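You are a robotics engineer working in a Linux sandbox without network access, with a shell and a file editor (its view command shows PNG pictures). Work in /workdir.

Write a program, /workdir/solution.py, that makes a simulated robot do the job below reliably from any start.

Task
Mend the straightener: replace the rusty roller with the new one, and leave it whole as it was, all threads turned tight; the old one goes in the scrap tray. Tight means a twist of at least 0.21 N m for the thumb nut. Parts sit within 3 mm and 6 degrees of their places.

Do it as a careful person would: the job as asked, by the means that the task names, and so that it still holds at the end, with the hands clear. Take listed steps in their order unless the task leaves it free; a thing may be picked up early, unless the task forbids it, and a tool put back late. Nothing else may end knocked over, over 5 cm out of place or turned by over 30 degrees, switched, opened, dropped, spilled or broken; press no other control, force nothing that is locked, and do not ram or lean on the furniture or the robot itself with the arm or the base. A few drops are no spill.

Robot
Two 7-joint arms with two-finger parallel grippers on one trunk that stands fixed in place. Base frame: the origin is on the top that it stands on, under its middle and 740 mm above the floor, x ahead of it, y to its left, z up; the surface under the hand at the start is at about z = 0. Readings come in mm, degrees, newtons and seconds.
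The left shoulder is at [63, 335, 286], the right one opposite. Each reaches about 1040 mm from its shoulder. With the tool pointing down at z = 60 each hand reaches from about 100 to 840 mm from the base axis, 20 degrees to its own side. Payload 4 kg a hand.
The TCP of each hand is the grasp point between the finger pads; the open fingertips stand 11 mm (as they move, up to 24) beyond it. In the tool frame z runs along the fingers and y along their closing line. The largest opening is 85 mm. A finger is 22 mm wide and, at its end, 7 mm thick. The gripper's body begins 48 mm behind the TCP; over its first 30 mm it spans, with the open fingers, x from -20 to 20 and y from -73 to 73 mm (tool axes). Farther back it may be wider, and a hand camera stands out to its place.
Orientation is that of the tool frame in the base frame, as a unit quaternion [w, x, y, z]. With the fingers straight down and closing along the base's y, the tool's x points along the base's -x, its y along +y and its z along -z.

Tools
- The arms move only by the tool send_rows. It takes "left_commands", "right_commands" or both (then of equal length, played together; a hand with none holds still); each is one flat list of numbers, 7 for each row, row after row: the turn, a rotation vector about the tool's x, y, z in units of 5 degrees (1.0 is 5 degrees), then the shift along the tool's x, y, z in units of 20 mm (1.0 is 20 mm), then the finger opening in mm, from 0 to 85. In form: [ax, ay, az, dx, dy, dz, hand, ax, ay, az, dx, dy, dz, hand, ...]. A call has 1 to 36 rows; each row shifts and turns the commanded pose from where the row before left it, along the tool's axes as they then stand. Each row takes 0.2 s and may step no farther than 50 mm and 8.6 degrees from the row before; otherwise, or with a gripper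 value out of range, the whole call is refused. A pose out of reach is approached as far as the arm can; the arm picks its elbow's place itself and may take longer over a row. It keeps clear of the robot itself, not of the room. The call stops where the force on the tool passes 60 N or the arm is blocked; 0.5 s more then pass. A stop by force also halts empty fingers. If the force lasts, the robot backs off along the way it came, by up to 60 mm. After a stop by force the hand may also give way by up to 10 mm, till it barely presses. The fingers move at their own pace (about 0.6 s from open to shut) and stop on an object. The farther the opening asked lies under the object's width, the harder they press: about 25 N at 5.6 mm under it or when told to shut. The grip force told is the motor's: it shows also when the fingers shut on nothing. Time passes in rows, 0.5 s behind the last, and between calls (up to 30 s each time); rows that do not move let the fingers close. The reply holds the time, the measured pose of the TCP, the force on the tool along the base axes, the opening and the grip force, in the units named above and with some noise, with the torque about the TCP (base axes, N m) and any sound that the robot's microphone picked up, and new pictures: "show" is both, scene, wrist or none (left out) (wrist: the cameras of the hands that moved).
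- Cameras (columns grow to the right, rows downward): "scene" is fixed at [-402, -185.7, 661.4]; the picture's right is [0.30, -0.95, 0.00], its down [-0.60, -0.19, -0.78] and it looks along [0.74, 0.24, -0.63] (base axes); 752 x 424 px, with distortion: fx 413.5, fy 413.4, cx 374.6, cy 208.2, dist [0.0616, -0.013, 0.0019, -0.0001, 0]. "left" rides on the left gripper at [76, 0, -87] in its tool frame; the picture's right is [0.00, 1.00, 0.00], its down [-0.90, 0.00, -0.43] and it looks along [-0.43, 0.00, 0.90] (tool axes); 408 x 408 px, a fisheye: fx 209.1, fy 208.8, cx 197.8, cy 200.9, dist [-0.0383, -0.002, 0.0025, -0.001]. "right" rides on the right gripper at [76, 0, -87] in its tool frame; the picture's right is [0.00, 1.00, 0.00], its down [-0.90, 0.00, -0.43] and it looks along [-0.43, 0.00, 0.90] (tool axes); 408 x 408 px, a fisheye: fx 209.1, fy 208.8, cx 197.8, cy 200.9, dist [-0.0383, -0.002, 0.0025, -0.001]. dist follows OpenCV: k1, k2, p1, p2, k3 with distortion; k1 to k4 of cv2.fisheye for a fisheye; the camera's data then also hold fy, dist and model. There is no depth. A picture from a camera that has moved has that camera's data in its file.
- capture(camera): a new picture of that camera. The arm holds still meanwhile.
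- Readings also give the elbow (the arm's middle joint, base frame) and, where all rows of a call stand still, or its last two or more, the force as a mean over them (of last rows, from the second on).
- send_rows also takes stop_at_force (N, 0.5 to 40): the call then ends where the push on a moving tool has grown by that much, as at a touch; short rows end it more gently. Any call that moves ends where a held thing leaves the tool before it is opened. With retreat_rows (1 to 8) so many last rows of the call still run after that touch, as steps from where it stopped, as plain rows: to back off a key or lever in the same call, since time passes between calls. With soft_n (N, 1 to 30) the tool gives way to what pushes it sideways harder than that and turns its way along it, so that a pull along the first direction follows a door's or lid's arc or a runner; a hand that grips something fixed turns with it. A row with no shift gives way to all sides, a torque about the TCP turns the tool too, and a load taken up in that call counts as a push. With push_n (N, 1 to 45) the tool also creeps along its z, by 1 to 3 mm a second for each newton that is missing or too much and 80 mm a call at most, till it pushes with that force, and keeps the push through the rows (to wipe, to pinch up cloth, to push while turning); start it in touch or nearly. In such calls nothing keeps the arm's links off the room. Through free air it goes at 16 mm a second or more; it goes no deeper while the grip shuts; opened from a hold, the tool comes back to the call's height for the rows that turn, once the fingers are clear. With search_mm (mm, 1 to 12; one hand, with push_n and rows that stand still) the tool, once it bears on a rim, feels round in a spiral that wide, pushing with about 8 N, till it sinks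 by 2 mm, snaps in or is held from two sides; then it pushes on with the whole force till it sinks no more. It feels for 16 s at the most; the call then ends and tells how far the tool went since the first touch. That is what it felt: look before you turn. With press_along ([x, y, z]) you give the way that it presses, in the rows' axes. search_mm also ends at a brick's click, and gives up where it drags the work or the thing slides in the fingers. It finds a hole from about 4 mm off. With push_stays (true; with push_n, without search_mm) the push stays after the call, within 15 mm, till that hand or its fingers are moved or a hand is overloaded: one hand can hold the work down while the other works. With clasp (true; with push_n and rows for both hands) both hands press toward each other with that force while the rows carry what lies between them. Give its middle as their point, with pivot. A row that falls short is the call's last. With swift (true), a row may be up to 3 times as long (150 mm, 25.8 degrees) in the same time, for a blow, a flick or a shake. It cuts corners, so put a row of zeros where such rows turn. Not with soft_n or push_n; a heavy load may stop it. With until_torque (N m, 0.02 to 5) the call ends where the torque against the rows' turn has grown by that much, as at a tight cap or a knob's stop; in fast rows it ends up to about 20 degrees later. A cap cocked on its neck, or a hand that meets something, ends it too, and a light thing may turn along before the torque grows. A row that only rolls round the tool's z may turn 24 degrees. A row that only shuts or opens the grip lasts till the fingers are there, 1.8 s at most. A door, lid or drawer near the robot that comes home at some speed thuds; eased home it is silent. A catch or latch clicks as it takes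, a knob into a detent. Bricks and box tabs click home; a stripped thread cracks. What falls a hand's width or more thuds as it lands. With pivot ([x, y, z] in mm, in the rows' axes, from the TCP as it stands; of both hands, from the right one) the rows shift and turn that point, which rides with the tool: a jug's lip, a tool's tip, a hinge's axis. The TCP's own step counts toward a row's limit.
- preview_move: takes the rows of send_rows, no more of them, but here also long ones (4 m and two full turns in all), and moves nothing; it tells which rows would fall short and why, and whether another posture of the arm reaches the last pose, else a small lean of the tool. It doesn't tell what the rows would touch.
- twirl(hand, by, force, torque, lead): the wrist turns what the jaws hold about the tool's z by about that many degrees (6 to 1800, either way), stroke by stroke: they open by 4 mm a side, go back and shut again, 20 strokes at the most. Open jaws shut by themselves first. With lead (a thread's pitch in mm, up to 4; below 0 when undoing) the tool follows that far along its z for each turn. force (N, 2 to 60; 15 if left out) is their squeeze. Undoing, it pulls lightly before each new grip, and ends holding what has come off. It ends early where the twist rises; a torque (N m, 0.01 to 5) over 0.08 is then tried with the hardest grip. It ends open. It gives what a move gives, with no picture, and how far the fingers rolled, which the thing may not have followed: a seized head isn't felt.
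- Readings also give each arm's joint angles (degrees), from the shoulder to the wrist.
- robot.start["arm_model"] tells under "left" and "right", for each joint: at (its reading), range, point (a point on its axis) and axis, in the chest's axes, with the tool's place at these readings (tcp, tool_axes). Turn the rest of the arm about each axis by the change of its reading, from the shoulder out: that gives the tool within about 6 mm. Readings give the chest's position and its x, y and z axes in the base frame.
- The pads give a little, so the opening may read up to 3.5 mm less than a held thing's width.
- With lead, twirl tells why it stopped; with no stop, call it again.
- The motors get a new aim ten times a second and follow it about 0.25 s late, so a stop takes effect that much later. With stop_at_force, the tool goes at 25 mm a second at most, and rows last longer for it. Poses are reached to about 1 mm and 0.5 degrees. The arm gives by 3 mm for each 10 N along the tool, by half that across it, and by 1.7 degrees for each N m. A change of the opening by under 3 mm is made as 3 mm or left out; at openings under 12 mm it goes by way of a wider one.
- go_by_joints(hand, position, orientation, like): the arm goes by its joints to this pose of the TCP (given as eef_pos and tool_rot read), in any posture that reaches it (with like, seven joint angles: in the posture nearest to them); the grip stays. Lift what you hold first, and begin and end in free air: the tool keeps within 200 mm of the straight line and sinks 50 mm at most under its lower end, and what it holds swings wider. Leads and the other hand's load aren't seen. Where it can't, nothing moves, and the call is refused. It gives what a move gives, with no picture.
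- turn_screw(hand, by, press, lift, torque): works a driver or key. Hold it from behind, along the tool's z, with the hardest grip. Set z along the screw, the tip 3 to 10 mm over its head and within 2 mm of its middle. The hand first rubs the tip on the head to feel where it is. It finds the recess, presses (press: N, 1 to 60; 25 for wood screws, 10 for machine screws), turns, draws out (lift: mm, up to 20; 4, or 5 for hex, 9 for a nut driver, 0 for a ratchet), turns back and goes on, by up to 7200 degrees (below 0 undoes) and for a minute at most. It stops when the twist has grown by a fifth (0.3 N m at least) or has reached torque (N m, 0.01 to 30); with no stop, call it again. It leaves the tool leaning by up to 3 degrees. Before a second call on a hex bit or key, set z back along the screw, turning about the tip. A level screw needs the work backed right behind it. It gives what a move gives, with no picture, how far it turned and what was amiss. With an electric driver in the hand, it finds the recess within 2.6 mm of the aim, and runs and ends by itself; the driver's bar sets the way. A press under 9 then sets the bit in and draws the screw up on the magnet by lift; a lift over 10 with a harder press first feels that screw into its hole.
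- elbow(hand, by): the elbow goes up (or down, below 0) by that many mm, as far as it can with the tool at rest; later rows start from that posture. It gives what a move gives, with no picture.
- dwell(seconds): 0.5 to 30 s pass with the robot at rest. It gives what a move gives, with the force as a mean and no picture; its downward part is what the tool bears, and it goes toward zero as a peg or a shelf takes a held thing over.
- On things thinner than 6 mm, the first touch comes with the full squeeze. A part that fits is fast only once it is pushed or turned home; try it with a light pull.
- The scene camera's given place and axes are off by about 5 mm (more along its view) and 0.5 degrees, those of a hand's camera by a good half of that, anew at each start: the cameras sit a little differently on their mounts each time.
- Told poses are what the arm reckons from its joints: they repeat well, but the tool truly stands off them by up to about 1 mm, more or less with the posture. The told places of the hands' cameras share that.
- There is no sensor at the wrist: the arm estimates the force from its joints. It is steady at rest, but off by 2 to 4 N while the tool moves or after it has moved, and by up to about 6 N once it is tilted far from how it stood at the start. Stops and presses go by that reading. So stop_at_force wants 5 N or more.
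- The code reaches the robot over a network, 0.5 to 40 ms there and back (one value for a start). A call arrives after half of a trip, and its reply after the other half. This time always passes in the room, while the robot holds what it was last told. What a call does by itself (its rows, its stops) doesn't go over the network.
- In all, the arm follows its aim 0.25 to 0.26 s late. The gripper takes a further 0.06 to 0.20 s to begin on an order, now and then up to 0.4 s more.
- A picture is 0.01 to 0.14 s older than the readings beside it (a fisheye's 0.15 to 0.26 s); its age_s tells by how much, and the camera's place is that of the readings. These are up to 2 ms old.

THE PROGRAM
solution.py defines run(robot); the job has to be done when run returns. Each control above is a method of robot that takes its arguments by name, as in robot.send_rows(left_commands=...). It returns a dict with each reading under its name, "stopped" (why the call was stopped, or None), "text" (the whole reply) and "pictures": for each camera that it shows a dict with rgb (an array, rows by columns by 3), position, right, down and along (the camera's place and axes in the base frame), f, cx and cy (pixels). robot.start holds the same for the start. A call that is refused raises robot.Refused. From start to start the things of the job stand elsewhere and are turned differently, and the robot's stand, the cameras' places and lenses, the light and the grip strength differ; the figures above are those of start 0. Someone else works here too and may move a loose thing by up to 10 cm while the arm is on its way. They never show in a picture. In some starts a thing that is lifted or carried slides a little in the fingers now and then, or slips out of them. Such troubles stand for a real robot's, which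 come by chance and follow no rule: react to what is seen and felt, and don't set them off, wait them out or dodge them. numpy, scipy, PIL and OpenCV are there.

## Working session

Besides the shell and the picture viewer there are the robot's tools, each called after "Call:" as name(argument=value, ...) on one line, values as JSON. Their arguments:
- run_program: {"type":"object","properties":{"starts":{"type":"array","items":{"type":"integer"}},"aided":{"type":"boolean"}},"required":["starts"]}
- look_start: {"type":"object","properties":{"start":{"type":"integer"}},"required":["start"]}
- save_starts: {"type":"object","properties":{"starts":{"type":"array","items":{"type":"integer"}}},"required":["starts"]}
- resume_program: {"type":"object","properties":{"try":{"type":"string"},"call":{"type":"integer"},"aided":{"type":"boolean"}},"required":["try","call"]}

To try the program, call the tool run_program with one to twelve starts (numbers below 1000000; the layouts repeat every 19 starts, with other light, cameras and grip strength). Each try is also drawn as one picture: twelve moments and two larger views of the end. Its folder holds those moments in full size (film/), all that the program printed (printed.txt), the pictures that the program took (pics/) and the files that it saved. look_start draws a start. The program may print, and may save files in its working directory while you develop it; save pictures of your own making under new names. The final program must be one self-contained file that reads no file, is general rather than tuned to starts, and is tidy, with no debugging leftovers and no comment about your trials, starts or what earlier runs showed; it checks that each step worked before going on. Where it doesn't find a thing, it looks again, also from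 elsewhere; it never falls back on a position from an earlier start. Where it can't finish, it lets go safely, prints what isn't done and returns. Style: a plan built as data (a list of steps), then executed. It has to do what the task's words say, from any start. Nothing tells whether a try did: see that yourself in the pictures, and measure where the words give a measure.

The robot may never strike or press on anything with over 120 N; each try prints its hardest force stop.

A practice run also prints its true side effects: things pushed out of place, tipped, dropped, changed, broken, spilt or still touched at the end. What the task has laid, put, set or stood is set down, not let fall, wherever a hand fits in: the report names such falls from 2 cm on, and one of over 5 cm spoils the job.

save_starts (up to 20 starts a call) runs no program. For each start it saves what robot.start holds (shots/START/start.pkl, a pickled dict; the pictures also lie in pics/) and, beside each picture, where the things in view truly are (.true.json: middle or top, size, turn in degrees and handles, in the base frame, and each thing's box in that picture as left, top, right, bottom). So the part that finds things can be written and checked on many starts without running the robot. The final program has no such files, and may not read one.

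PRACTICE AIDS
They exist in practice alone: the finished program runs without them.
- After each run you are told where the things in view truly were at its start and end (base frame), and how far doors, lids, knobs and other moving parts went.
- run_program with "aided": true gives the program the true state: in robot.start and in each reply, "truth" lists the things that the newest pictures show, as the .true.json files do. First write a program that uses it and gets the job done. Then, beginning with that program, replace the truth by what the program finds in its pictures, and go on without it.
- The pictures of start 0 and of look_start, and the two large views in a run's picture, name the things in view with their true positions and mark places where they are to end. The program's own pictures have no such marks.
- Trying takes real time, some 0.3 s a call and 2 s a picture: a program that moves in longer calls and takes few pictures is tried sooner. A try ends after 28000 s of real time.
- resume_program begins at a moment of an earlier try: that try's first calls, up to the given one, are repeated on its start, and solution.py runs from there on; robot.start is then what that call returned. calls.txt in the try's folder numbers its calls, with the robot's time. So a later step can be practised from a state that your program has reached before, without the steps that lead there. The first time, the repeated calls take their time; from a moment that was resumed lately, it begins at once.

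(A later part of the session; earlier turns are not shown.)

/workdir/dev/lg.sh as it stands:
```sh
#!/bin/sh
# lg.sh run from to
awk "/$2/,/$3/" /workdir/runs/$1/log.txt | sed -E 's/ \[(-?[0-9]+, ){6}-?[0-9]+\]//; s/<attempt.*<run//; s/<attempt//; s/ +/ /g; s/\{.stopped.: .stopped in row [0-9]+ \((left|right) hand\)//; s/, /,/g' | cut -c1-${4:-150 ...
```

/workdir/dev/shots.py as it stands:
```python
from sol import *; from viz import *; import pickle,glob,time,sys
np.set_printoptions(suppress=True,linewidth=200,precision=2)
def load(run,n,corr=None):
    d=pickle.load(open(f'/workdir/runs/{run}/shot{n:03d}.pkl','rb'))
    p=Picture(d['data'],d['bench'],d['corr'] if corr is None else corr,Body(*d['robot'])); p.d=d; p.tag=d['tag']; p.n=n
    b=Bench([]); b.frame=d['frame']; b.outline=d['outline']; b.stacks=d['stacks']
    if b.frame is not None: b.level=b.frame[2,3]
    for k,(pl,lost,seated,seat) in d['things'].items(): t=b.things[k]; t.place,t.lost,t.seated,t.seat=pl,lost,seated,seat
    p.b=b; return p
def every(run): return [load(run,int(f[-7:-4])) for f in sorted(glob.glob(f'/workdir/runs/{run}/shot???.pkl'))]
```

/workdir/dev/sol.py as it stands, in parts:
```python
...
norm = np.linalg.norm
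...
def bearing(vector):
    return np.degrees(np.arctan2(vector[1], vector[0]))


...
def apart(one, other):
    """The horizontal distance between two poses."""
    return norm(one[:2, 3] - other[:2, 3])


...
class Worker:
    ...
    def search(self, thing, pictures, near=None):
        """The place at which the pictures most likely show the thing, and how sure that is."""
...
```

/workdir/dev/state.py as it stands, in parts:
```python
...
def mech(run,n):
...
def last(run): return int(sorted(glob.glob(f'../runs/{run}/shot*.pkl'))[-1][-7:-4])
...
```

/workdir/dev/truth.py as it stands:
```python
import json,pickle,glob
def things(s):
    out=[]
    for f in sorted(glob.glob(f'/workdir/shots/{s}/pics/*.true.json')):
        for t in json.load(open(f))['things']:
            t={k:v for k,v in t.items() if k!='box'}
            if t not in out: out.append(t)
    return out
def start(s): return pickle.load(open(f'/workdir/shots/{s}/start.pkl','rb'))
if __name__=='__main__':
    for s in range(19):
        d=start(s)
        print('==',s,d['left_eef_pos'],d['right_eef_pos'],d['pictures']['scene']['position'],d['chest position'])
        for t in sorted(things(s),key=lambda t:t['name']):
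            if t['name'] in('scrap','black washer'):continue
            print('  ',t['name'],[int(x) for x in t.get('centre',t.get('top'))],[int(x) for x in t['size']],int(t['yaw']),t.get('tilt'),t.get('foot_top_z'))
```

Call:
run_program(starts=[49,50,51,52,53,54,55,56,57,58,59,60], aided=true)

```text
start 49: the program ran to its end; ended at 1268 s after 472 calls; force stops 0; side effects: none; picture: runs/029_start49/film.png
truly, at the start (base frame, mm): roller middle [285.0, 170.0, 27.0], turned -105.0 degrees; roller middle [266.0, 98.0, 27.0], turned -105.0 degrees; roller middle [247.0, 27.0, 27.0], turned -105.0 degrees; roller middle [111.0, 18.0, 7.0], turned 75.0 degrees; roller middle [214.0, 73.0, 27.0], turned -105.0 degrees; bridge plate middle [245.0, 104.0, 69.0], turned -105.0 degrees; black washer middle [252.0, 218.0, 63.0], turned -105.0 degrees; black washer middle [195.0, 1.0, 63.0], turned -105.0 degrees; thumb nut middle [252.0, 218.0, 79.0], turned -105.0 degrees; thumb nut middle [195.0, 1.0, 80.0], turned 4.0 degrees; rusty roller middle [233.0, 145.0, 27.0], turned -105.0 degrees; scrap top [353.0, 371.0, -4.0], turned -101.0 degrees; leaflet middle [506.0, 9.0, 125.0], turned -86.0 degrees; scrap tray middle [353.0, 371.0, 10.0], turned -101.0 degrees
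truly, at the end (base frame, mm): roller middle [285.0, 170.0, 27.0], turned -105.0 degrees; roller middle [266.0, 98.0, 27.0], turned -105.0 degrees; roller middle [247.0, 27.0, 27.0], turned -105.0 degrees; roller middle [233.0, 145.0, 27.0], turned 162.0 degrees; roller middle [214.0, 73.0, 27.0], turned -105.0 degrees; bridge plate middle [244.0, 104.0, 69.0], turned -105.0 degrees; black washer middle [252.0, 218.0, 63.0], turned -105.0 degrees; black washer middle [194.0, 1.0, 63.0], turned -104.0 degrees; thumb nut middle [252.0, 218.0, 79.0], turned -90.0 degrees; thumb nut middle [195.0, 1.0, 79.0], turned -26.0 degrees; rusty roller middle [355.0, 372.0, 11.0], turned 43.0 degrees; scrap top [353.0, 371.0, -4.0], turned -101.0 degrees
While trying to put the rusty roller in the scrap tray: the tray does not keep still
While trying to fit the new roller: the fingers missed the new roller
The straightener is mended.
cpu 64.2

start 50: the program ran to its end; ended at 1127 s after 395 calls; force stops 0; side effects: none; picture: runs/029_start50/film.png
truly, at the start (base frame, mm): roller middle [227.0, 71.0, 30.0], turned -75.0 degrees; roller middle [246.0, 0.0, 30.0], turned -75.0 degrees; roller middle [265.0, -72.0, 30.0], turned -75.0 degrees; roller middle [99.0, -215.0, 10.0], turned -155.0 degrees; roller middle [213.0, -47.0, 30.0], turned -75.0 degrees; bridge plate middle [224.0, -6.0, 71.0], turned -75.0 degrees; black washer middle [175.0, 97.0, 65.0], turned -75.0 degrees; black washer middle [232.0, -120.0, 65.0], turned -75.0 degrees; thumb nut middle [175.0, 97.0, 81.0], turned -75.0 degrees; thumb nut middle [232.0, -120.0, 81.0], turned -75.0 degrees; rusty roller middle [194.0, 24.0, 30.0], turned -75.0 degrees; scrap top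 [255.0, 354.0, -1.0], turned -60.0 degrees; leaflet middle [481.0, 52.0, 127.0], turned -79.0 degrees; scrap tray middle [255.0, 354.0, 12.0], turned -60.0 degrees
truly, at the end (base frame, mm): roller middle [227.0, 71.0, 30.0], turned -75.0 degrees; roller middle [246.0, 0.0, 30.0], turned -75.0 degrees; roller middle [265.0, -72.0, 30.0], turned -75.0 degrees; roller middle [194.0, 25.0, 30.0], turned 93.0 degrees; roller middle [213.0, -47.0, 30.0], turned -75.0 degrees; bridge plate middle [225.0, -6.0, 71.0], turned -75.0 degrees; black washer middle [174.0, 97.0, 65.0], turned 119.0 degrees; black washer middle [231.0, -119.0, 65.0], turned -75.0 degrees; thumb nut middle [175.0, 97.0, 81.0], turned -47.0 degrees; thumb nut middle [232.0, -120.0, 81.0], turned -51.0 degrees; rusty roller middle [255.0, 350.0, 14.0], turned -106.0 degrees; scrap top [255.0, 354.0, -1.0], turned -60.0 degrees
The straightener is mended.
cpu 35.9

start 51: the program ran to its end; ended at 7 s after 8 calls; force stops 0; side effects: none; picture: runs/029_start51/film.png
truly, at the start (base frame, mm): roller middle [202.0, -75.0, 28.0], turned -101.0 degrees; bronze collar middle [202.0, -75.0, 48.0], turned -101.0 degrees; roller middle [188.0, -148.0, 28.0], turned -101.0 degrees; roller middle [174.0, -220.0, 28.0], turned -101.0 degrees; roller middle [246.0, -214.0, 8.0], turned 102.0 degrees; roller middle [138.0, -176.0, 28.0], turned -101.0 degrees; bridge plate middle [166.0, -144.0, 70.0], turned -101.0 degrees; black washer middle [166.0, -29.0, 63.0], turned -101.0 degrees; black washer middle [124.0, -250.0, 63.0], turned -101.0 degrees; thumb nut middle [166.0, -29.0, 81.0], turned -137.0 degrees; thumb nut middle [124.0, -250.0, 80.0], turned -101.0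 degrees; rusty roller middle [152.0, -103.0, 28.0], turned -101.0 degrees; scrap top [328.0, 166.0, -3.0], turned -67.0 degrees; leaflet middle [434.0, -276.0, 126.0], turned -114.0 degrees; scrap tray middle [328.0, 166.0, 11.0], turned -67.0 degrees
truly, at the end (base frame, mm): roller middle [202.0, -75.0, 28.0], turned -101.0 degrees; bronze collar middle [202.0, -75.0, 48.0], turned -101.0 degrees; roller middle [188.0, -148.0, 28.0], turned -101.0 degrees; roller middle [174.0, -220.0, 28.0], turned -101.0 degrees; roller middle [246.0, -214.0, 8.0], turned 102.0 degrees; roller middle [138.0, -176.0, 28.0], turned -101.0 degrees; bridge plate middle [166.0, -144.0, 70.0], turned -101.0 degrees; black washer middle [166.0, -29.0, 63.0], turned -101.0 degrees; black washer middle [124.0, -250.0, 63.0], turned -101.0 degrees; thumb nut middle [166.0, -29.0, 81.0], turned -137.0 degrees; thumb nut middle [124.0, -250.0, 80.0], turned -101.0 degrees; rusty roller middle [152.0, -103.0, 28.0], turned -101.0 degrees; scrap top [328.0, 166.0, -3.0], turned -67.0 degrees; leaflet middle [434.0, -276.0, 126.0], turned -114.0 degrees
While trying to find the straightener: the left arm fell short of its aim
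While trying to find the straightener: the left arm fell short of its aim
While trying to find the straightener: the left arm fell short of its aim
While trying to find the straightener: the left arm fell short of its aim
While trying to find the straightener: the left arm fell short of its aim
While trying to find the straightener: the left arm fell short of its aim
While trying to find the straightener: the left arm fell short of its aim
While trying to find the straightener: the left arm fell short of its aim
Not done: find the straightener; survey the bench; measure the straightener; find the tray and the new roller; unscrew the first n
cpu 0.1

start 52: the program ran to its end; ended at 1257 s after 462 calls; force stops 0; side effects: none; picture: runs/029_start52/film.png
truly, at the start (base frame, mm): roller middle [409.0, 145.0, 26.0], turned -142.0 degrees; roller middle [351.0, 100.0, 26.0], turned -142.0 degrees; roller middle [293.0, 54.0, 26.0], turned -142.0 degrees; roller middle [197.0, -63.0, 6.0], turned -114.0 degrees; roller middle [295.0, 111.0, 26.0], turned -142.0 degrees; bridge plate middle [337.0, 117.0, 67.0], turned -142.0 degrees; black washer middle [412.0, 203.0, 61.0], turned -142.0 degrees; black washer middle [236.0, 65.0, 61.0], turned -142.0 degrees; thumb nut middle [412.0, 203.0, 78.0], turned -159.0 degrees; thumb nut middle [236.0, 65.0, 77.0], turned -142.0 degrees; rusty roller middle [353.0, 157.0, 26.0], turned -142.0 degrees; scrap top [580.0, 290.0, -5.0], turned -139.0 degrees; leaflet middle [550.0, -42.0, 123.0], turned -139.0 degrees; scrap tray middle [580.0, 290.0, 8.0], turned -139.0 degrees
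truly, at the end (base frame, mm): roller middle [409.0, 145.0, 26.0], turned -142.0 degrees; bronze collar middle [409.0, 145.0, 45.0], turned -142.0 degrees; roller middle [351.0, 100.0, 26.0], turned -142.0 degrees; bronze collar middle [351.0, 100.0, 45.0], turned -142.0 degrees; roller middle [293.0, 54.0, 26.0], turned -142.0 degrees; roller middle [353.0, 157.0, 26.0], turned -130.0 degrees; bronze collar middle [353.0, 157.0, 45.0], turned -141.0 degrees; roller middle [295.0, 111.0, 26.0], turned -142.0 degrees; bridge plate middle [337.0, 117.0, 67.0], turned -142.0 degrees; black washer middle [412.0, 204.0, 61.0], turned -140.0 degrees; black washer middle [235.0, 66.0, 61.0], turned -155.0 degrees; thumb nut middle [412.0, 203.0, 77.0], turned 19.0 degrees; thumb nut middle [236.0, 65.0, 77.0], turned -128.0 degrees; rusty roller middle [583.0, 293.0, 10.0], turned 170.0 degrees; scrap top [580.0, 290.0, -5.0], turned -139.0 degrees
While trying to put the rusty roller in the scrap tray: the tray does not keep still
The straightener is mended.
cpu 68.8

start 53: the program ran to its end; ended at 1123 s after 392 calls; force stops 0; side effects: none; picture: runs/029_start53/film.png
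truly, at the start (base frame, mm): roller middle [408.0, 228.0, 29.0], turned -143.0 degrees; roller middle [348.0, 184.0, 29.0], turned -143.0 degrees; roller middle [289.0, 140.0, 29.0], turned -143.0 degrees; roller middle [103.0, 92.0, 9.0], turned 153.0 degrees; bronze collar middle [352.0, 241.0, 48.0], turned -143.0 degrees; roller middle [293.0, 197.0, 29.0], turned -143.0 degrees; bronze collar middle [293.0, 197.0, 48.0], turned -143.0 degrees; bridge plate middle [335.0, 201.0, 71.0], turned -143.0 degrees; black washer middle [412.0, 286.0, 64.0], turned -143.0 degrees; black washer middle [232.0, 152.0, 64.0], turned -143.0 degrees; thumb nut middle [412.0, 286.0, 80.0], turned -143.0 degrees; thumb nut middle [232.0, 152.0, 82.0], turned 53.0 degrees; rusty roller middle [352.0, 241.0, 29.0], turned -143.0 degrees; scrap top [612.0, 426.0, -2.0], turned -139.0 degrees; leaflet middle [476.0, 38.0, 127.0], turned -127.0 degrees; scrap tray middle [612.0, 426.0, 11.0], turned -139.0 degrees
truly, at the end (base frame, mm): roller middle [408.0, 228.0, 29.0], turned -143.0 degrees; bronze collar middle [408.0, 228.0, 48.0], turned -143.0 degrees; roller middle [348.0, 184.0, 29.0], turned -143.0 degrees; bronze collar middle [348.0, 184.0, 48.0], turned -143.0 degrees; roller middle [289.0, 140.0, 29.0], turned -143.0 degrees; bronze collar middle [289.0, 140.0, 48.0], turned -143.0 degrees; roller middle [352.0, 241.0, 29.0], turned 105.0 degrees; bronze collar middle [352.0, 241.0, 48.0], turned -146.0 degrees; roller middle [293.0, 197.0, 29.0], turned -143.0 degrees; bronze collar middle [293.0, 197.0, 48.0], turned -143.0 degrees; bridge plate middle [335.0, 202.0, 71.0], turned -143.0 degrees; black washer middle [412.0, 286.0, 64.0], turned -141.0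 degrees; black washer middle [232.0, 153.0, 64.0], turned -143.0 degrees; thumb nut middle [412.0, 286.0, 80.0], turned -134.0 degrees; thumb nut middle [232.0, 152.0, 80.0], turned -20.0 degrees; rusty roller middle [621.0, 442.0, 13.0], turned -166.0 degrees
The straightener is mended.
cpu 61.5

start 54: the program ran to its end; ended at 1198 s after 476 calls; force stops 0; side effects: none; picture: runs/029_start54/film.png
truly, at the start (base frame, mm): roller middle [181.0, 24.0, 32.0], turned -39.0 degrees; roller middle [239.0, -22.0, 32.0], turned -39.0 degrees; roller middle [296.0, -68.0, 32.0], turned -39.0 degrees; roller middle [104.0, -119.0, 12.0], turned 178.0 degrees; bronze collar middle [182.0, -33.0, 51.0], turned -39.0 degrees; roller middle [240.0, -80.0, 32.0], turned -39.0 degrees; bronze collar middle [240.0, -80.0, 51.0], turned -39.0 degrees; bridge plate middle [225.0, -39.0, 74.0], turned -39.0 degrees; black washer middle [124.0, 14.0, 67.0], turned -39.0 degrees; black washer middle [298.0, -126.0, 67.0], turned -39.0 degrees; thumb nut middle [124.0, 14.0, 84.0], turned -37.0 degrees; thumb nut middle [298.0, -126.0, 83.0], turned -39.0 degrees; rusty roller middle [182.0, -33.0, 32.0], turned -39.0 degrees; scrap top [24.0, 189.0, 1.0], turned -40.0 degrees; leaflet middle [424.0, 106.0, 129.0], turned -57.0 degrees
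truly, at the end (base frame, mm): roller middle [181.0, 24.0, 32.0], turned -39.0 degrees; roller middle [239.0, -22.0, 32.0], turned -39.0 degrees; roller middle [296.0, -68.0, 32.0], turned -39.0 degrees; roller middle [182.0, -33.0, 32.0], turned -138.0 degrees; bronze collar middle [182.0, -33.0, 51.0], turned -24.0 degrees; roller middle [240.0, -80.0, 32.0], turned -39.0 degrees; bronze collar middle [240.0, -80.0, 51.0], turned -39.0 degrees; bridge plate middle [225.0, -40.0, 74.0], turned -39.0 degrees; black washer middle [123.0, 14.0, 67.0], turned -39.0 degrees; black washer middle [298.0, -126.0, 67.0], turned -40.0 degrees; thumb nut middle [124.0, 14.0, 83.0], turned -172.0 degrees; thumb nut middle [298.0, -126.0, 83.0], turned -32.0 degrees; rusty roller middle [27.0, 187.0, 16.0], turned 35.0 degrees; scrap top [24.0, 189.0, 1.0], turned -40.0 degrees; leaflet middle [424.0, 106.0, 129.0], turned -57.0 degrees
The straightener is mended.
cpu 35.1

start 55: the program ran to its end; ended at 1167 s after 408 calls; force stops 0; side effects: none; picture: runs/029_start55/film.png
truly, at the start (base frame, mm): roller middle [470.0, 83.0, 34.0], turned -168.0 degrees; roller middle [397.0, 68.0, 34.0], turned -168.0 degrees; roller middle [325.0, 53.0, 34.0], turned -168.0 degrees; roller middle [387.0, 204.0, 14.0], turned 104.0 degrees; roller middle [352.0, 104.0, 34.0], turned -168.0 degrees; bridge plate middle [393.0, 89.0, 76.0], turned -168.0 degrees; black washer middle [498.0, 134.0, 69.0], turned -168.0 degrees; black washer middle [279.0, 88.0, 69.0], turned -168.0 degrees; thumb nut middle [498.0, 134.0, 85.0], turned -168.0 degrees; thumb nut middle [279.0, 88.0, 87.0], turned -127.0 degrees; rusty roller middle [425.0, 118.0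, 34.0], turned -168.0 degrees; scrap top [673.0, 170.0, 3.0], turned -136.0 degrees; leaflet middle [402.0, -151.0, 131.0], turned 175.0 degrees; scrap tray middle [673.0, 170.0, 16.0], turned -136.0 degrees
truly, at the end (base frame, mm): roller middle [470.0, 83.0, 34.0], turned -168.0 degrees; bronze collar middle [470.0, 83.0, 53.0], turned -168.0 degrees; roller middle [397.0, 68.0, 34.0], turned -168.0 degrees; bronze collar middle [397.0, 68.0, 53.0], turned -168.0 degrees; roller middle [325.0, 53.0, 34.0], turned -168.0 degrees; bronze collar middle [325.0, 53.0, 53.0], turned -168.0 degrees; roller middle [425.0, 119.0, 34.0], turned 50.0 degrees; bronze collar middle [424.0, 119.0, 53.0], turned -169.0 degrees; roller middle [352.0, 104.0, 34.0], turned -168.0 degrees; bronze collar middle [352.0, 104.0, 53.0], turned -168.0 degrees; bridge plate middle [393.0, 90.0, 76.0], turned -168.0 degrees; black washer middle [498.0, 134.0, 69.0], turned -170.0 degrees; black washer middle [278.0, 89.0, 69.0], turned -168.0 degrees; thumb nut middle [498.0, 134.0, 85.0], turned -164.0 degrees; thumb nut middle [279.0, 88.0, 85.0], turned -147.0 degrees; rusty roller middle [670.0, 166.0, 18.0], turned 163.0 degrees
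While trying to fit the new roller: the new roller slipped out of the fingers
The straightener is mended.
cpu 59.7

start 56: the program ran to its end; ended at 1095 s after 423 calls; force stops 0; side effects: none; picture: runs/029_start56/film.png
truly, at the start (base frame, mm): roller middle [314.0, -59.0, 31.0], turned -89.0 degrees; roller middle [315.0, -133.0, 31.0], turned -89.0 degrees; roller middle [316.0, -207.0, 31.0], turned -89.0 degrees; roller middle [227.0, -353.0, 11.0], turned 55.0 degrees; roller middle [271.0, -170.0, 31.0], turned -89.0 degrees; bridge plate middle [293.0, -133.0, 73.0], turned -89.0 degrees; black washer middle [270.0, -21.0, 66.0], turned -89.0 degrees; black washer middle [272.0, -245.0, 66.0], turned -89.0 degrees; thumb nut middle [270.0, -21.0, 83.0], turned -89.0 degrees; thumb nut middle [272.0, -245.0, 85.0], turned -145.0 degrees; rusty roller middle [271.0, -96.0, 31.0], turned -89.0 degrees; scrap top [442.0, 201.0, 0.0], turned -54.0 degrees; leaflet middle [591.0, -204.0, 129.0], turned -96.0 degrees; scrap tray middle [442.0, 201.0, 14.0], turned -54.0 degrees
truly, at the end (base frame, mm): roller middle [314.0, -59.0, 31.0], turned -89.0 degrees; roller middle [315.0, -133.0, 31.0], turned -89.0 degrees; roller middle [316.0, -207.0, 31.0], turned -89.0 degrees; roller middle [271.0, -96.0, 31.0], turned 44.0 degrees; roller middle [271.0, -170.0, 31.0], turned -89.0 degrees; bridge plate middle [293.0, -134.0, 73.0], turned -89.0 degrees; black washer middle [270.0, -21.0, 66.0], turned -86.0 degrees; black washer middle [272.0, -245.0, 66.0], turned -92.0 degrees; thumb nut middle [270.0, -21.0, 83.0], turned 149.0 degrees; thumb nut middle [272.0, -245.0, 83.0], turned -12.0 degrees; rusty roller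 middle [443.0, 202.0, 15.0], turned -24.0 degrees; scrap top [442.0, 201.0, 0.0], turned -54.0 degrees
While trying to put the plate back: the plate slipped out of the fingers
While trying to put the second washer back: the second washer slipped out of the fingers
The straightener is mended.
cpu 39.1

start 57: the program ran to its end; ended at 1058 s after 387 calls; force stops 0; side effects: none; picture: runs/029_start57/film.png
truly, at the start (base frame, mm): roller middle [260.0, -21.0, 35.0], turned -120.0 degrees; bronze collar middle [260.0, -21.0, 54.0], turned -120.0 degrees; roller middle [222.0, -85.0, 35.0], turned -120.0 degrees; bronze collar middle [222.0, -85.0, 54.0], turned -120.0 degrees; roller middle [184.0, -149.0, 35.0], turned -120.0 degrees; bronze collar middle [184.0, -149.0, 54.0], turned -120.0 degrees; roller middle [4.0, -164.0, 15.0], turned -61.0 degrees; bronze collar middle [203.0, -31.0, 54.0], turned -120.0 degrees; roller middle [165.0, -95.0, 35.0], turned -120.0 degrees; bronze collar middle [165.0, -95.0, 54.0], turned -120.0 degrees; bridge plate middle [203.0, -74.0, 77.0], turned -120.0 degrees; black washer middle [241.0, 34.0, 70.0], turned -120.0 degrees; black washer middle [127.0, -159.0, 70.0], turned -120.0 degrees; thumb nut middle [241.0, 34.0, 86.0], turned -120.0 degrees; thumb nut middle [127.0, -159.0, 89.0], turned -151.0 degrees; rusty roller middle [203.0, -31.0, 35.0], turned -120.0 degrees
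truly, at the end (base frame, mm): roller middle [260.0, -21.0, 35.0], turned -120.0 degrees; roller middle [222.0, -85.0, 35.0], turned -120.0 degrees; roller middle [184.0, -149.0, 35.0], turned -120.0 degrees; roller middle [203.0, -30.0, 35.0], turned 11.0 degrees; bronze collar middle [203.0, -31.0, 54.0], turned -124.0 degrees; roller middle [165.0, -95.0, 35.0], turned -120.0 degrees; bronze collar middle [165.0, -95.0, 54.0], turned -120.0 degrees; bridge plate middle [203.0, -74.0, 76.0], turned -120.0 degrees; black washer middle [241.0, 35.0, 70.0], turned -119.0 degrees; black washer middle [127.0, -159.0, 70.0], turned -134.0 degrees; thumb nut middle [241.0, 34.0, 86.0], turned -104.0 degrees; thumb nut middle [127.0, -159.0, 86.0], turned -20.0 degrees; rusty roller middle [366.0, 185.0, 19.0], turned -32.0 degrees; scrap top [364.0, 188.0, 4.0], turned -92.0 degrees
The straightener is mended.
cpu 36.4

start 58: the program ran to its end; ended at 1148 s after 407 calls; force stops 0; side effects: none; picture: runs/029_start58/film.png
truly, at the start (base frame, mm): roller middle [532.0, 129.0, 27.0], turned -165.0 degrees; roller middle [460.0, 111.0, 27.0], turned -165.0 degrees; roller middle [389.0, 92.0, 27.0], turned -165.0 degrees; roller middle [240.0, 251.0, 7.0], turned -154.0 degrees; roller middle [413.0, 144.0, 27.0], turned -165.0 degrees; bridge plate middle [455.0, 132.0, 69.0], turned -165.0 degrees; black washer middle [558.0, 182.0, 62.0], turned -165.0 degrees; black washer middle [341.0, 125.0, 62.0], turned -165.0 degrees; thumb nut middle [558.0, 182.0, 78.0], turned -165.0 degrees; thumb nut middle [341.0, 125.0, 79.0], turned 47.0 degrees; rusty roller middle [485.0, 163.0, 27.0], turned -165.0 degrees; scrap top [749.0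, 123.0, -4.0], turned -163.0 degrees; leaflet middle [452.0, -134.0, 124.0], turned -175.0 degrees
truly, at the end (base frame, mm): roller middle [532.0, 129.0, 27.0], turned -165.0 degrees; roller middle [460.0, 111.0, 27.0], turned -165.0 degrees; roller middle [389.0, 92.0, 27.0], turned -165.0 degrees; roller middle [485.0, 162.0, 27.0], turned -120.0 degrees; roller middle [413.0, 144.0, 27.0], turned -165.0 degrees; bridge plate middle [455.0, 132.0, 69.0], turned -165.0 degrees; black washer middle [557.0, 182.0, 62.0], turned -153.0 degrees; black washer middle [341.0, 126.0, 62.0], turned -165.0 degrees; thumb nut middle [558.0, 182.0, 78.0], turned -151.0 degrees; thumb nut middle [341.0, 125.0, 78.0], turned -123.0 degrees; rusty roller middle [729.0, 118.0, 11.0], turned 168.0 degrees; scrap top [749.0, 123.0, -4.0], turned -163.0 degrees; leaflet middle [452.0, -134.0, 124.0], turned -175.0 degrees
The straightener is mended.
cpu 52.8

start 59: the program ran to its end; ended at 1039 s after 420 calls; force stops 0; side effects: none; picture: runs/029_start59/film.png
truly, at the start (base frame, mm): roller middle [332.0, -43.0, 30.0], turned -87.0 degrees; roller middle [336.0, -117.0, 30.0], turned -87.0 degrees; roller middle [339.0, -191.0, 30.0], turned -87.0 degrees; roller middle [355.0, -301.0, 10.0], turned 136.0 degrees; roller middle [293.0, -156.0, 30.0], turned -87.0 degrees; bridge plate middle [314.0, -118.0, 71.0], turned -87.0 degrees; black washer middle [286.0, -7.0, 65.0], turned -87.0 degrees; black washer middle [297.0, -231.0, 65.0], turned -87.0 degrees; thumb nut middle [286.0, -7.0, 81.0], turned -87.0 degrees; thumb nut middle [297.0, -231.0, 83.0], turned 127.0 degrees; rusty roller middle [290.0, -82.0, 30.0], turned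 -87.0 degrees; scrap top [311.0, 226.0, -1.0], turned -85.0 degrees; leaflet middle [615.0, -184.0, 127.0], turned -77.0 degrees; scrap tray middle [311.0, 226.0, 12.0], turned -85.0 degrees
truly, at the end (base frame, mm): roller middle [332.0, -43.0, 30.0], turned -87.0 degrees; roller middle [336.0, -117.0, 30.0], turned -87.0 degrees; roller middle [339.0, -191.0, 30.0], turned -87.0 degrees; roller middle [290.0, -82.0, 30.0], turned 115.0 degrees; roller middle [293.0, -156.0, 30.0], turned -87.0 degrees; bridge plate middle [314.0, -118.0, 71.0], turned -87.0 degrees; black washer middle [286.0, -6.0, 65.0], turned -84.0 degrees; black washer middle [297.0, -230.0, 65.0], turned -88.0 degrees; thumb nut middle [286.0, -7.0, 81.0], turned -66.0 degrees; thumb nut middle [297.0, -231.0, 81.0], turned -98.0 degrees; rusty roller middle [312.0, 224.0, 14.0], turned -25.0 degrees; scrap top [311.0, 226.0, -1.0], turned -85.0 degrees
The straightener is mended.
cpu 33.2

start 60: the program ran to its end; ended at 1120 s after 429 calls; force stops 0; side effects: none; picture: runs/029_start60/film.png
truly, at the start (base frame, mm): roller middle [249.0, -112.0, 32.0], turned -98.0 degrees; roller middle [238.0, -185.0, 32.0], turned -98.0 degrees; roller middle [228.0, -259.0, 32.0], turned -98.0 degrees; roller middle [116.0, -260.0, 12.0], turned -12.0 degrees; roller middle [190.0, -216.0, 32.0], turned -98.0 degrees; bridge plate middle [217.0, -182.0, 74.0], turned -98.0 degrees; black washer middle [212.0, -68.0, 67.0], turned -98.0 degrees; black washer middle [179.0, -290.0, 67.0], turned -98.0 degrees; thumb nut middle [211.0, -68.0, 85.0], turned 6.0 degrees; thumb nut middle [179.0, -290.0, 84.0], turned 39.0 degrees; rusty roller middle [200.0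, -142.0, 32.0], turned -98.0 degrees; scrap top [217.0, 104.0, 1.0], turned -127.0 degrees; leaflet middle [519.0, -313.0, 130.0], turned -103.0 degrees; scrap tray middle [217.0, 104.0, 15.0], turned -127.0 degrees
truly, at the end (base frame, mm): roller middle [200.0, -142.0, 32.0], turned -129.0 degrees; roller middle [190.0, -216.0, 32.0], turned -98.0 degrees; bridge plate middle [216.0, -182.0, 74.0], turned -98.0 degrees; black washer middle [211.0, -68.0, 67.0], turned -96.0 degrees; black washer middle [178.0, -290.0, 67.0], turned 159.0 degrees; thumb nut middle [211.0, -68.0, 84.0], turned -25.0 degrees; thumb nut middle [179.0, -290.0, 84.0], turned -23.0 degrees; rusty roller middle [216.0, 102.0, 16.0], turned -52.0 degrees; scrap top [217.0, 104.0, 1.0], turned -127.0 degrees
The straightener is mended.
cpu 34.3
```

```bash
cd /workdir/dev && head -6 ../runs/029_start51/log.txt | cut -c1-600; python3 - <<'E'
import pickle,glob,numpy as np
np.set_printoptions(suppress=True,linewidth=200,precision=0)
for f in sorted(glob.glob('/workdir/runs/02[89]*/start0.pkl')):
    s=pickle.load(open(f,'rb'))
    print(f[-18:-11],*[np.array(s[h+k]) for h in('left','right') for k in('_eef_pos',)],s['left_tool_rot'],s['right_tool_rot'],[k for k in s if not k.startswith(('left_','right_','chest')) and k not in('t','text','truth','arm_model','stopped')])
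s=pickle.load(open('/workdir/runs/029_start51/start0.pkl','rb')); print(s['text'][:1500])
E
./lg.sh 029_start49 "STEP put the rusty" "STEP put the collar" 130 | grep -v "^ #"; ./lg.sh 029_start52 "STEP put the rusty" "STEP fit the new" 130 | grep -v "^ #"
```

```text
STEP find the straightener
  #1 1.4 l se move<overview [536.4, -89.4, 347.7] [0.3, 0.8, 0.4] 0.06 85.2 [42, 57, 11, 6, -10, 117, 140] {'left hand out of reach, approached as far as the arm can': 'row 3 (row 3: joint 6 at its end (1 is at the shoulder); short by 3.0 mm and 0.0 degrees)'}
While trying to find the straightener: the left arm fell short of its aim
  #2 2.2 l se move<overview [536.3, -89.2, 348.7] [-0.9, 0.6, 0.4] 0.07 85.2 [42, 57, 11, 5, -10, 118, 139] {'left hand out of reach, approached as far as the arm can': 'row 1 (row 1: joint 6 at its end (1 is at the shoulder); short by 25.0 mm and 0.0 degrees)'}
While trying to find the straightener: the left arm fell short of its aim
  #3 2.9 l se move<overview [536.4, -88.9, 349.1] [-1.2, 0.7, 1.6] 0.08 85.2 [42, 58, 11, 4, -10, 118, 139] {'left hand out of reach, approached as far as the arm can': 'row 1 (row 1: joint 6 at its end (1 is at the shoulder); short by 25.0 mm and 0.0 degrees)'}
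start31 [408. 213. 365.] [ 434. -152.  341.] [0.0, -0.002, 1.0, -0.001] [0.0, 0.0, 1.0, 0.0] []
start38 [453.  78. 330.] [ 384. -254.  344.] [0.0, -0.001, 1.0, 0.0] [-0.001, 0.002, 1.0, 0.001] []
start39 [402. 366. 283.] [376. -14. 309.] [0.001, 0.0, 1.0, 0.0] [0.0, 0.0, 1.0, 0.0] []
start40 [543.   7. 286.] [ 474. -451.  305.] [-0.001, 0.001, 1.0, 0.0] [0.0, 0.0, 1.0, 0.0] []
start41 [368. -72. 342.] [ 406. -477.  374.] [-0.001, 0.001, 1.0, 0.0] [0.0, 0.0, 1.0, 0.0] ['head pan, tilt']
start42 [410. 456. 318.] [376. -21. 320.] [0.0, -0.001, 1.0, -0.001] [0.0, 0.0, 1.0, 0.0] []
start43 [369. 275. 363.] [448. -99. 273.] [0.001, -0.001, 1.0, 0.0] [-0.001, 0.002, 1.0, 0.0] []
start44 [477. 261. 294.] [ 427. -173.  356.] [0.001, 0.0, 1.0, 0.0] [0.002, 0.001, 1.0, 0.0] []
start45 [411. 205. 283.] [ 489. -236.  285.] [0.0, 0.0, 1.0, -0.001] [-0.001, 0.001, 1.0, -0.001] []
start46 [441. 132. 348.] [ 420. -188.  328.] [0.002, 0.002, 1.0, 0.0] [0.0, 0.0, 1.0, 0.0] []
start47 [458. 293. 289.] [374. -39. 315.] [0.0, 0.001, 1.0, 0.0] [0.0, 0.001, 1.0, 0.0] []
start48 [540.  60. 312.] [ 488. -388.  348.] [0.0, 0.001, 1.0, 0.0] [0.003, -0.003, 1.0, 0.0] []
start49 [453. 466. 355.] [376.   0. 338.] [0.001, 0.0, 1.0, 0.0] [0.0, 0.0, 1.0, 0.0] []
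start50 [478. 260. 326.] [ 412. -204.  337.] [0.001, 0.0, 1.0, 0.0] [0.0, -0.002, 1.0, 0.001] []
start51 [536. -90. 276.] [ 408. -495.  297.] [0.001, 0.0, 1.0, -0.001] [0.001, 0.0, 1.0, 0.0] []
start52 [424. 340. 368.] [375. -19. 349.] [0.0, 0.001, 1.0, 0.0] [0.0, 0.0, 1.0, -0.001] []
start53 [429. 457. 284.] [373.  46. 321.] [0.0, 0.0, 1.0, 0.0] [0.0, 0.0, 1.0, 0.001] []
start54 [360. 112. 375.] [ 397. -232.  367.] [0.0, 0.0, 1.0, 0.0] [0.001, 0.001, 1.0, 0.0] []
start55 [452. 302. 280.] [451. -88. 315.] [0.0, 0.0, 1.0, 0.0] [0.0, 0.0, 1.0, 0.0] []
start56 [458. -40. 382.] [ 471. -551.  312.] [0.0, 0.0, 1.0, -0.001] [0.001, 0.0, 1.0, -0.001] []
start57 [459.  23. 362.] [ 444. -420.  286.] [0.0, 0.0, 1.0, 0.0] [0.001, -0.001, 1.0, 0.0] []
start58 [491. 442. 305.] [373. -44. 316.] [0.0, 0.0, 1.0, 0.001] [0.0, 0.0, 1.0, 0.0] []
start59 [459.  32. 368.] [ 360. -285.  342.] [0.0, 0.0, 1.0, -0.001] [0.0, 0.0, 1.0, 0.0] []
start60 [451. -90. 288.] [ 451. -540.  274.] [0.0, 0.0, 1.0, 0.0] [0.0, 0.0, 1.0, 0.0] []
t: 0.0
left_eef_pos: [536.5, -89.6, 276.1]
left_tool_rot: [0.001, 0.0, 1.0, -0.001]
left_force: [-0.2, 0.2, 0.3]
left_ft_torque: [-0.04, -0.03, 0.0]
left_finger_gap: 85.2
left_grasp_force: 0.1
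left_joint angles: [44.6, 49.6, 11.9, 35.5, -9.1, 95.2, 142.3]
left_elbow: [293.0, 107.9, 557.0]
right_eef_pos: [408.5, -495.1, 297.0]
right_tool_rot: [0.001, 0.0, 1.0, 0.0]
right_force: [-0.1, 0.1, 0.0]
right_ft_torque: [-0.01, -0.02, 0.02]
right_finger_gap: 85.2
right_grasp_force: 0.1
right_joint angles: [11.5, 13.8, 46.9, 96.6, -10.5, 74.1, -142.6]
right_elbow: [164.2, -315.9, 693.0]
chest position: [-0.1, 0.0, 286.0]
chest axes: [[1.0, 0.0001, 0.0], [-0.0001, 1.0, 0.0], [0.0, 0.0, 1.0]]
STEP put the rusty roller in the scrap tray
 shot 31 right approach<take<fetch<scrap
 near rust moved [0.41 0.71 0. ] sure 0.86
 sight rusty roller True [232.62 144.86 12.5 ] err [-0.38 -0.14 0.5 ] tilt 0/0
 shot 32 right measure_grip<hover<scrap
 near rust moved [-0.67 -0.85 0. ] sure 0.70
 grip rusty roller [ 4.03 0.47 31.96] err [-0.33 -0.65 -0.3 ] tilt 0/0
 near red moved [2.5 8.85 0. ] sure 0.61
 sight tray True [355.18 381.15 -7.5 ] err [ 2.18 10.15 -0. ] tilt 0/0
 REFUSED go_by_joints it found no way there; nothing moved [337. 368. 99.] [ 70. 73. 0. 18. 5. 83. 141.]
 REFUSED go_by_joints it found no way there; nothing moved [345. 369. 98.] [ 69. 73. 1. 18. 0. 82. -13.]
 REFUSED go_by_joints it found no way there; nothing moved [337. 368. 99.] [ 70. 73. 0. 18. 5. 83. 141.]
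 shot 33 right measure_grip<hover<scrap
 near rust moved [0.58 0.18 0. ] sure 0.74
 grip rusty roller [ 3.45 0.32 32.04] err [-0.36 -0.43 0.1 ] tilt 0/0
 near red moved [-12.84 -7.78 0. ] sure 0.70
 sight tray True [342.34 373.36 -7.5 ] err [-10.66 2.36 -0. ] tilt 0/0
 REFUSED go_by_joints it found no way there; nothing moved [343. 372. 99.] [ 67. 73. 0. 18. -3. 81. -161.]
 REFUSED go_by_joints it found no way there; nothing moved [340. 370. 98.] [ 68. 73. -2. 18. 3. 82. -10.]
 REFUSED go_by_joints it found no way there; nothing moved [343. 372. 99.] [ 67. 73. 0. 18. -3. 81. -161.]
 shot 34 right measure_grip<hover<scrap
 near rust moved [ 0.01 -0.32 0. ] sure 0.71
 grip rusty roller [ 3.77 0.29 31.99] err [ 0.07 -0.32 -0. ] tilt 0/0
 near red moved [11.6 -1.59 0. ] sure 0.72
 sight tray True [353.93 371.78 -7.5 ] err [ 0.93 0.78 -0. ] tilt 0/0
While trying to put the rusty roller in the scrap tray: the tray does not keep still
 shot 35 right measure_grip<hover<set_down<free_hands
 near rust moved [ 0.33 -0.05 0. ] sure 0.82
 grip rusty roller [ 4.07 0.14 31.95] err [ 0.18 -1.15 0.19] tilt 0/0
 short -0.20
 shot 36 right release<set_down<free_hands<recover
 near rust moved [0.26 0.06 0. ] sure 0.94
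 sight rusty roller True [232.26 376.06 -7.5 ] err [ 1.26 -0.94 0.5 ] tilt 0/0
 shot 37 right recover
 shot 38 right approach<take<fetch<scrap
 near rust moved [-0.1 0.24 0. ] sure 0.92
 sight rusty roller True [232.16 376.3 -7.5 ] err [ 1.16 -0.7 0.5 ] tilt 0/0
 REFUSED go_by_joints it found no way there; nothing moved [353. 371. 99.] [ 68. 74. 0. 16. 3. 83. 159.]
 REFUSED go_by_joints it found no way there; nothing moved [294. 375. 96.] [71. 73. 1. 17. -4. 85. 29.]
 REFUSED go_by_joints it found no way there; nothing moved [353. 371. 99.] [ 68. 74. 0. 16. 3. 83. 159.]
 shot 39 right measure_grip<hover<scrap
 near rust moved [0.33 0.35 0. ] sure 0.77
 grip rusty roller [ 2.8 -0.05 32.64] err [-0.77 0.04 -0.1 ] tilt 0/0
 near red moved [ 0.99 -3.81 0. ] sure 0.66
 sight tray True [354.92 367.97 -7.5 ] err [ 1.92 -3.03 -0. ] tilt 0/0
 short -0.30
 shot 40 right release<scrap<attempt
 near rust moved [-0.01 -0.33 0. ] sure 0.84
 sight rusty roller True [353.92 371.45 -3.5 ] err [-1.08 -0.55 0.5 ] tilt 0/0
STEP fit the new roller
 shot 41 right approach<take<fetch<fit
 near steel moved [4.54 3.61 0. ] sure 0.90
 sight new roller True [111.85 17.74 -7.5 ] err [ 0.85 -0.26 0.5 ] tilt 0/0
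While trying to fit the new roller: the fingers missed the new roller
 shot 42 right recover
 search new roller True [42] (array([ 84.73,-50.46,0. ]),0) sure 0.82 cpu 19.5
 shot 43 right look_round<examine<find<recover
 shot 44 right look_round<examine<find<recover
 search new roller True [43,44] (array([ 85.45,-50.52,0. ]),0) sure 0.89 cpu 0.9
 askew [ 85.01 -50.47 -9.48] 2 0.92
 found new roller [ 85.45 -50.52 -7.5 ] err [0.45 0.48 0.5 ] tilt 0/0
 shot 45 right approach<take<fetch<fit
 near steel moved [ 0.54 -1.25 0. ] sure 0.72
 sight new roller True [ 85.99 -51.77 -7.5 ] err [ 0.99 -0.77 0.5 ] tilt 0/0
 shot 46 right measure_grip<hover<set_down<fetch
 near steel moved [-0.67 -0.14 0. ] sure 0.76
 grip new roller [ 5.16 0.14 33.19] err [ 0.4 -0.51 0.6 ] tilt 0/0
 short -0.08
 shot 47 right release<set_down<fetch<fit
 near steel moved [ 0.16 -0.03 0. ] sure 0.87
 sight new roller True [ 408.16 -344.03 -7.5 ] err [ 1.16 -0.03 0.5 ] tilt 0/0
 shot 48 right approach<take<fetch<fit
 near steel moved [-0.42 -0.31 0. ] sure 0.90
 sight new roller True [ 407.74 -344.34 -7.5 ] err [ 0.74 -0.34 0.5 ] tilt 0/0
 shot 49 right measure_grip<hover<fit
 near steel moved [ 0.32 -0.81 0. ] sure 0.67
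 grip new roller [-0.27 0.47 31.21] err [ 0.85 -0.06 -0. ] tilt 0/0
 short -0.30
 shot 50 right release<fit<attempt
 near steel moved [0.3 0.25 0. ] sure 0.72
 sight new roller True [232.62 144.86 12.5 ] err [-0.38 -0.14 0.5 ] tilt 0/0
STEP put the collar back
STEP put the rusty roller in the scrap tray
 shot 31 left approach<take<fetch<scrap
 near rust moved [ 3.01 -0.77 0. ] sure 0.66
 sight rusty roller True [352.54 157.11 10.7 ] err [-0.46 0.11 -0.3 ] tilt 0/0
 large yellow [276.71 213.69 -9.3 ] -142.3 sure 0.60
 search plate False [31] (array([276.71,213.69,0. ]),0) sure 0.60 cpu 0.3
 shot 32 left look_round<examine<find<notice_moves
 shot 33 left look_round<examine<find<notice_moves
 large yellow [272.95 209.66 -9.3 ] -141.4 sure 0.94
 search plate False [32,33] (array([272.95,209.66,0. ]),0) sure 0.94 cpu 0.4
 found plate [272.95 209.66 -9.3 ] err [-0.05 1.66 -0.3 ] tilt 0/0
 shot 34 left approach<take<fetch<scrap
 near rust moved [ 2.83 -0.55 0. ] sure 0.66
 sight rusty roller True [352.54 157.11 10.7 ] err [-0.46 0.11 -0.3 ] tilt 0/0
 shot 35 left measure_grip<hover<scrap
 near rust moved [1.78 1.1 0. ] sure 0.51
 grip rusty roller [-0.41 -0.05 29.62] err [-0.17 -0.33 1.68] tilt 0/0
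 near red moved [4.27 9.96 0. ] sure 0.69
 sight tray True [581.22 293.5 -9.3 ] 
 shot 36 left measure_grip<hover<scrap
 near rust moved [2.68 1.14 0. ] sure 0.56
 grip rusty roller [ 2.18 -1.38 29.62] err [2.51 1.41 0.98] tilt 0/0
 near red moved [ 3.78 11.11 0. ] sure 0.74
 sight tray True [584.99 304.61 -9.3 ] 
 shot 37 left measure_grip<hover<scrap
 near rust moved [-2.84 -0.1 0. ] sure 0.67
 grip rusty roller [ 2.18 -1.37 27.42] err [1.95 0.64 3.58] tilt 0/0
 near red moved [ -3.62 -11.96 0. ] sure 0.67
 sight tray True [581.37 292.65 -9.3 ] 
While trying to put the rusty roller in the scrap tray: the tray does not keep still
 shot 38 left measure_grip<hover<set_down<free_hands
 near rust moved [ 1.05 -0.15 0. ] sure 0.70
 grip rusty roller [ 3.13 -1.85 27.42] err [ 3.55 -0.25 3.67] tilt 0/0
 short 3.58
 shot 39 left measure_grip<hover<set_down<free_hands
 near rust moved [-0.26 -0.22 0. ] sure 0.75
 grip rusty roller [ 2.84 -1.67 27.42] err [2.89 1.64 3.77] tilt 0/0
 short 3.48
 shot 40 left release<set_down<free_hands<recover
 near rust moved [-0.32 0.25 0. ] sure 0.84
 sight rusty roller True [447.68 384.25 -9.3 ] err [ 1.68 2.25 -0.3 ] tilt 0/0
 shot 41 left recover
 shot 42 right approach<take<fetch<scrap
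 near rust moved [-1.88 -2.76 0. ] sure 0.97
 sight rusty roller True [445.8 381.49 -9.3 ] err [-0.2 -0.51 -0.3 ] tilt 0/0
 REFUSED go_by_joints it found no way there; nothing moved [540. 293. 121.] [ 62. 69. 0. 30. 28. 69. 110.]
 REFUSED go_by_joints it found no way there; nothing moved [488. 305. 87.] [56. 68. 1. 33. -1. 67. -0.]
 REFUSED go_by_joints it found no way there; nothing moved [540. 293. 121.] [ 62. 69. 0. 30. 28. 69. 110.]
 shot 43 right measure_grip<hover<scrap
 near rust moved [0.37 0.09 0. ] sure 0.73
 grip rusty roller [10.83 0.09 32.18] err [-1.34 0.34 -0.22] tilt 0/0
 near red moved [-2.25 -2.79 0. ] sure 0.95
 sight tray True [579.12 289.86 -9.3 ] err [-0.88 -0.14 0.2 ] tilt 0/0
 short -0.66
 shot 44 right release<scrap<attempt
 near rust moved [0.43 0.23 0. ] sure 0.89
 sight rusty roller True [581.8 292.88 -5.3 ] err [-1.2 -0.12 -0.3 ] tilt 0/0
STEP fit the new roller
```

```bash
cd /workdir/dev && cat > t.py <<'E'
from state import *
out=[]
for r in sorted(glob.glob('../runs/02[5-9]*')):
    run=os.path.basename(r); T=None
    if not glob.glob(r+'/shot*.pkl'): continue
    for n in range(0,last(run)+1):
        d=pickle.load(open(f'{r}/shot{n:03d}.pkl','rb'))
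        T=([x for x in d['truth'] if x['name']=='scrap tray'] or [T])[0]
        if d['tag'].startswith('measure_grip<hover<scrap'):
            m=mech(run,n); t=m.things['tray']; pl,s=m.search(t,[m.p])
            e=norm(t.place[:2,3]-T['centre'][:2]); y=(bearing(t.place[:3,0])-T['yaw']+90)%180-90
            print(run[9:],'%.0f/%.0f'%(e,y),'%.0f'%norm(pl[:2,3]-T['centre'][:2]),'%.0f'%apart(pl,t.place),end=' | '); break
E
python3 t.py; echo; python3 mv2.py 2>&1 | awk '{print $2,$3,$4}' | sort | uniq -c | head -20; cat mv2.py | head -30
```

```text
10 4/1 13 13 | 11 2/-1 11 12 | 12 2/0 16 18 | 14 1/0 6 5 | 15 4/-0 4 2 | 16 6/0 3 3 | 17 3/0 18 18 | 18 3/0 10 11 | 3 3/0 1 3 | 9 1/-0 4 5 | 19 2/1 1 4 | 20 3/-0 8 10 | 21 5/-0 1 6 | 22 6/1 1 7 | 23 3/0 27 24 | 25 2/1 13 14 | 26 2/-1 4 5 | 27 5/-0 0 6 | 32 2/1 15 13 | 33 0/0 11 11 | 35 14/89 14 11 | 22 6/1 1 7 | 24 1/-1 7 7 | 25 2/1 2 0 | 28 5/-1 3 8 | 29 3/0 3 2 | 30 1/0 1 2 | 31 7/0 10 10 | 34 3/1 14 12 | 36 2/1 21 22 | 37 9/-0 1 9 | 31 7/-0 4 8 | 38 1/-0 2 3 | 39 5/0 1 5 | 40 9/-0 8 15 | 41 3/1 1 4 | 42 3/-0 2 5 | 43 2/-2 14 15 | 44 3/-0 9 11 | 45 3/-0 2 5 | 46 1/1 9 8 | 47 3/-0 2 5 | 48 6/1 3 7 | 49 1/-1 11 12 | 50 5/-1 8 3 | 52 7/0 22 29 | 53 3/0 7 11 | 54 1/1 10 10 | 55 2/-1 20 21 | 56 5/-0 2 6 | 57 4/-0 1 5 | 58 6/-0 2 8 | 59 2/-0 1 2 | 60 3/0 17 20 | 
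from state import *
for r in sorted(sum((glob.glob(f'../runs/{a}*') for a in sys.argv[1:]),[])):
    run=os.path.basename(r); prev={}; out=[]
    for n in range(12,last(run)+1):
        d=pickle.load(open(f'{r}/shot{n:03d}.pkl','rb')); held=[v[2] for v in d['hands'].values()]
        for k,(pl,lost,seated,seat) in d['things'].items():
            if pl is None or lost: continue
            if k in held or seated: prev.pop(k,None); continue
            if k in prev and apart(prev[k],pl)>15:
                b=load(run,n).b; t=b.things[k]
                out.append(f"{k} @{n} by {apart(prev[k],pl):.0f} clear {b.solids(t).distance(apply(pl,t.kind.skin)).min():.0f}")
            prev[k]=pl
    if out: print(run,'; '.join(out), 'SLIP' if 'slipped' in open(r+'/log.txt').read() else '')
```

```bash
cd /workdir/dev && mv ../runs/029_start51 ../runs/x029_start51; python3 mv2.py 025 026 027 028 029 2>&1 | cut -c5-110
```

```text
start10 first washer @47 by 84 clear 60 
start11 second washer @53 by 31 clear 5 SLIP
start12 second washer @47 by 67 clear 38 
start17 first washer @44 by 62 clear 34 
start18 first washer @47 by 86 clear 48 
start19 second nut @54 by 64 clear 28 SLIP
start33 first nut @52 by 57 clear 37 
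start35 tray @49 by 17 clear 5 
start24 collar @42 by 59 clear 25 
start29 first nut @52 by 96 clear 37 
start34 new roller @38 by 20 clear 45 SLIP
start38 second washer @54 by 29 clear 25 SLIP
start44 second nut @58 by 62 clear 60 
start46 first washer @48 by 32 clear 22 SLIP
start49 tray @34 by 15 clear 48; new roller @45 by 68 clear 24 
start56 first washer @49 by 70 clear 60 SLIP
```

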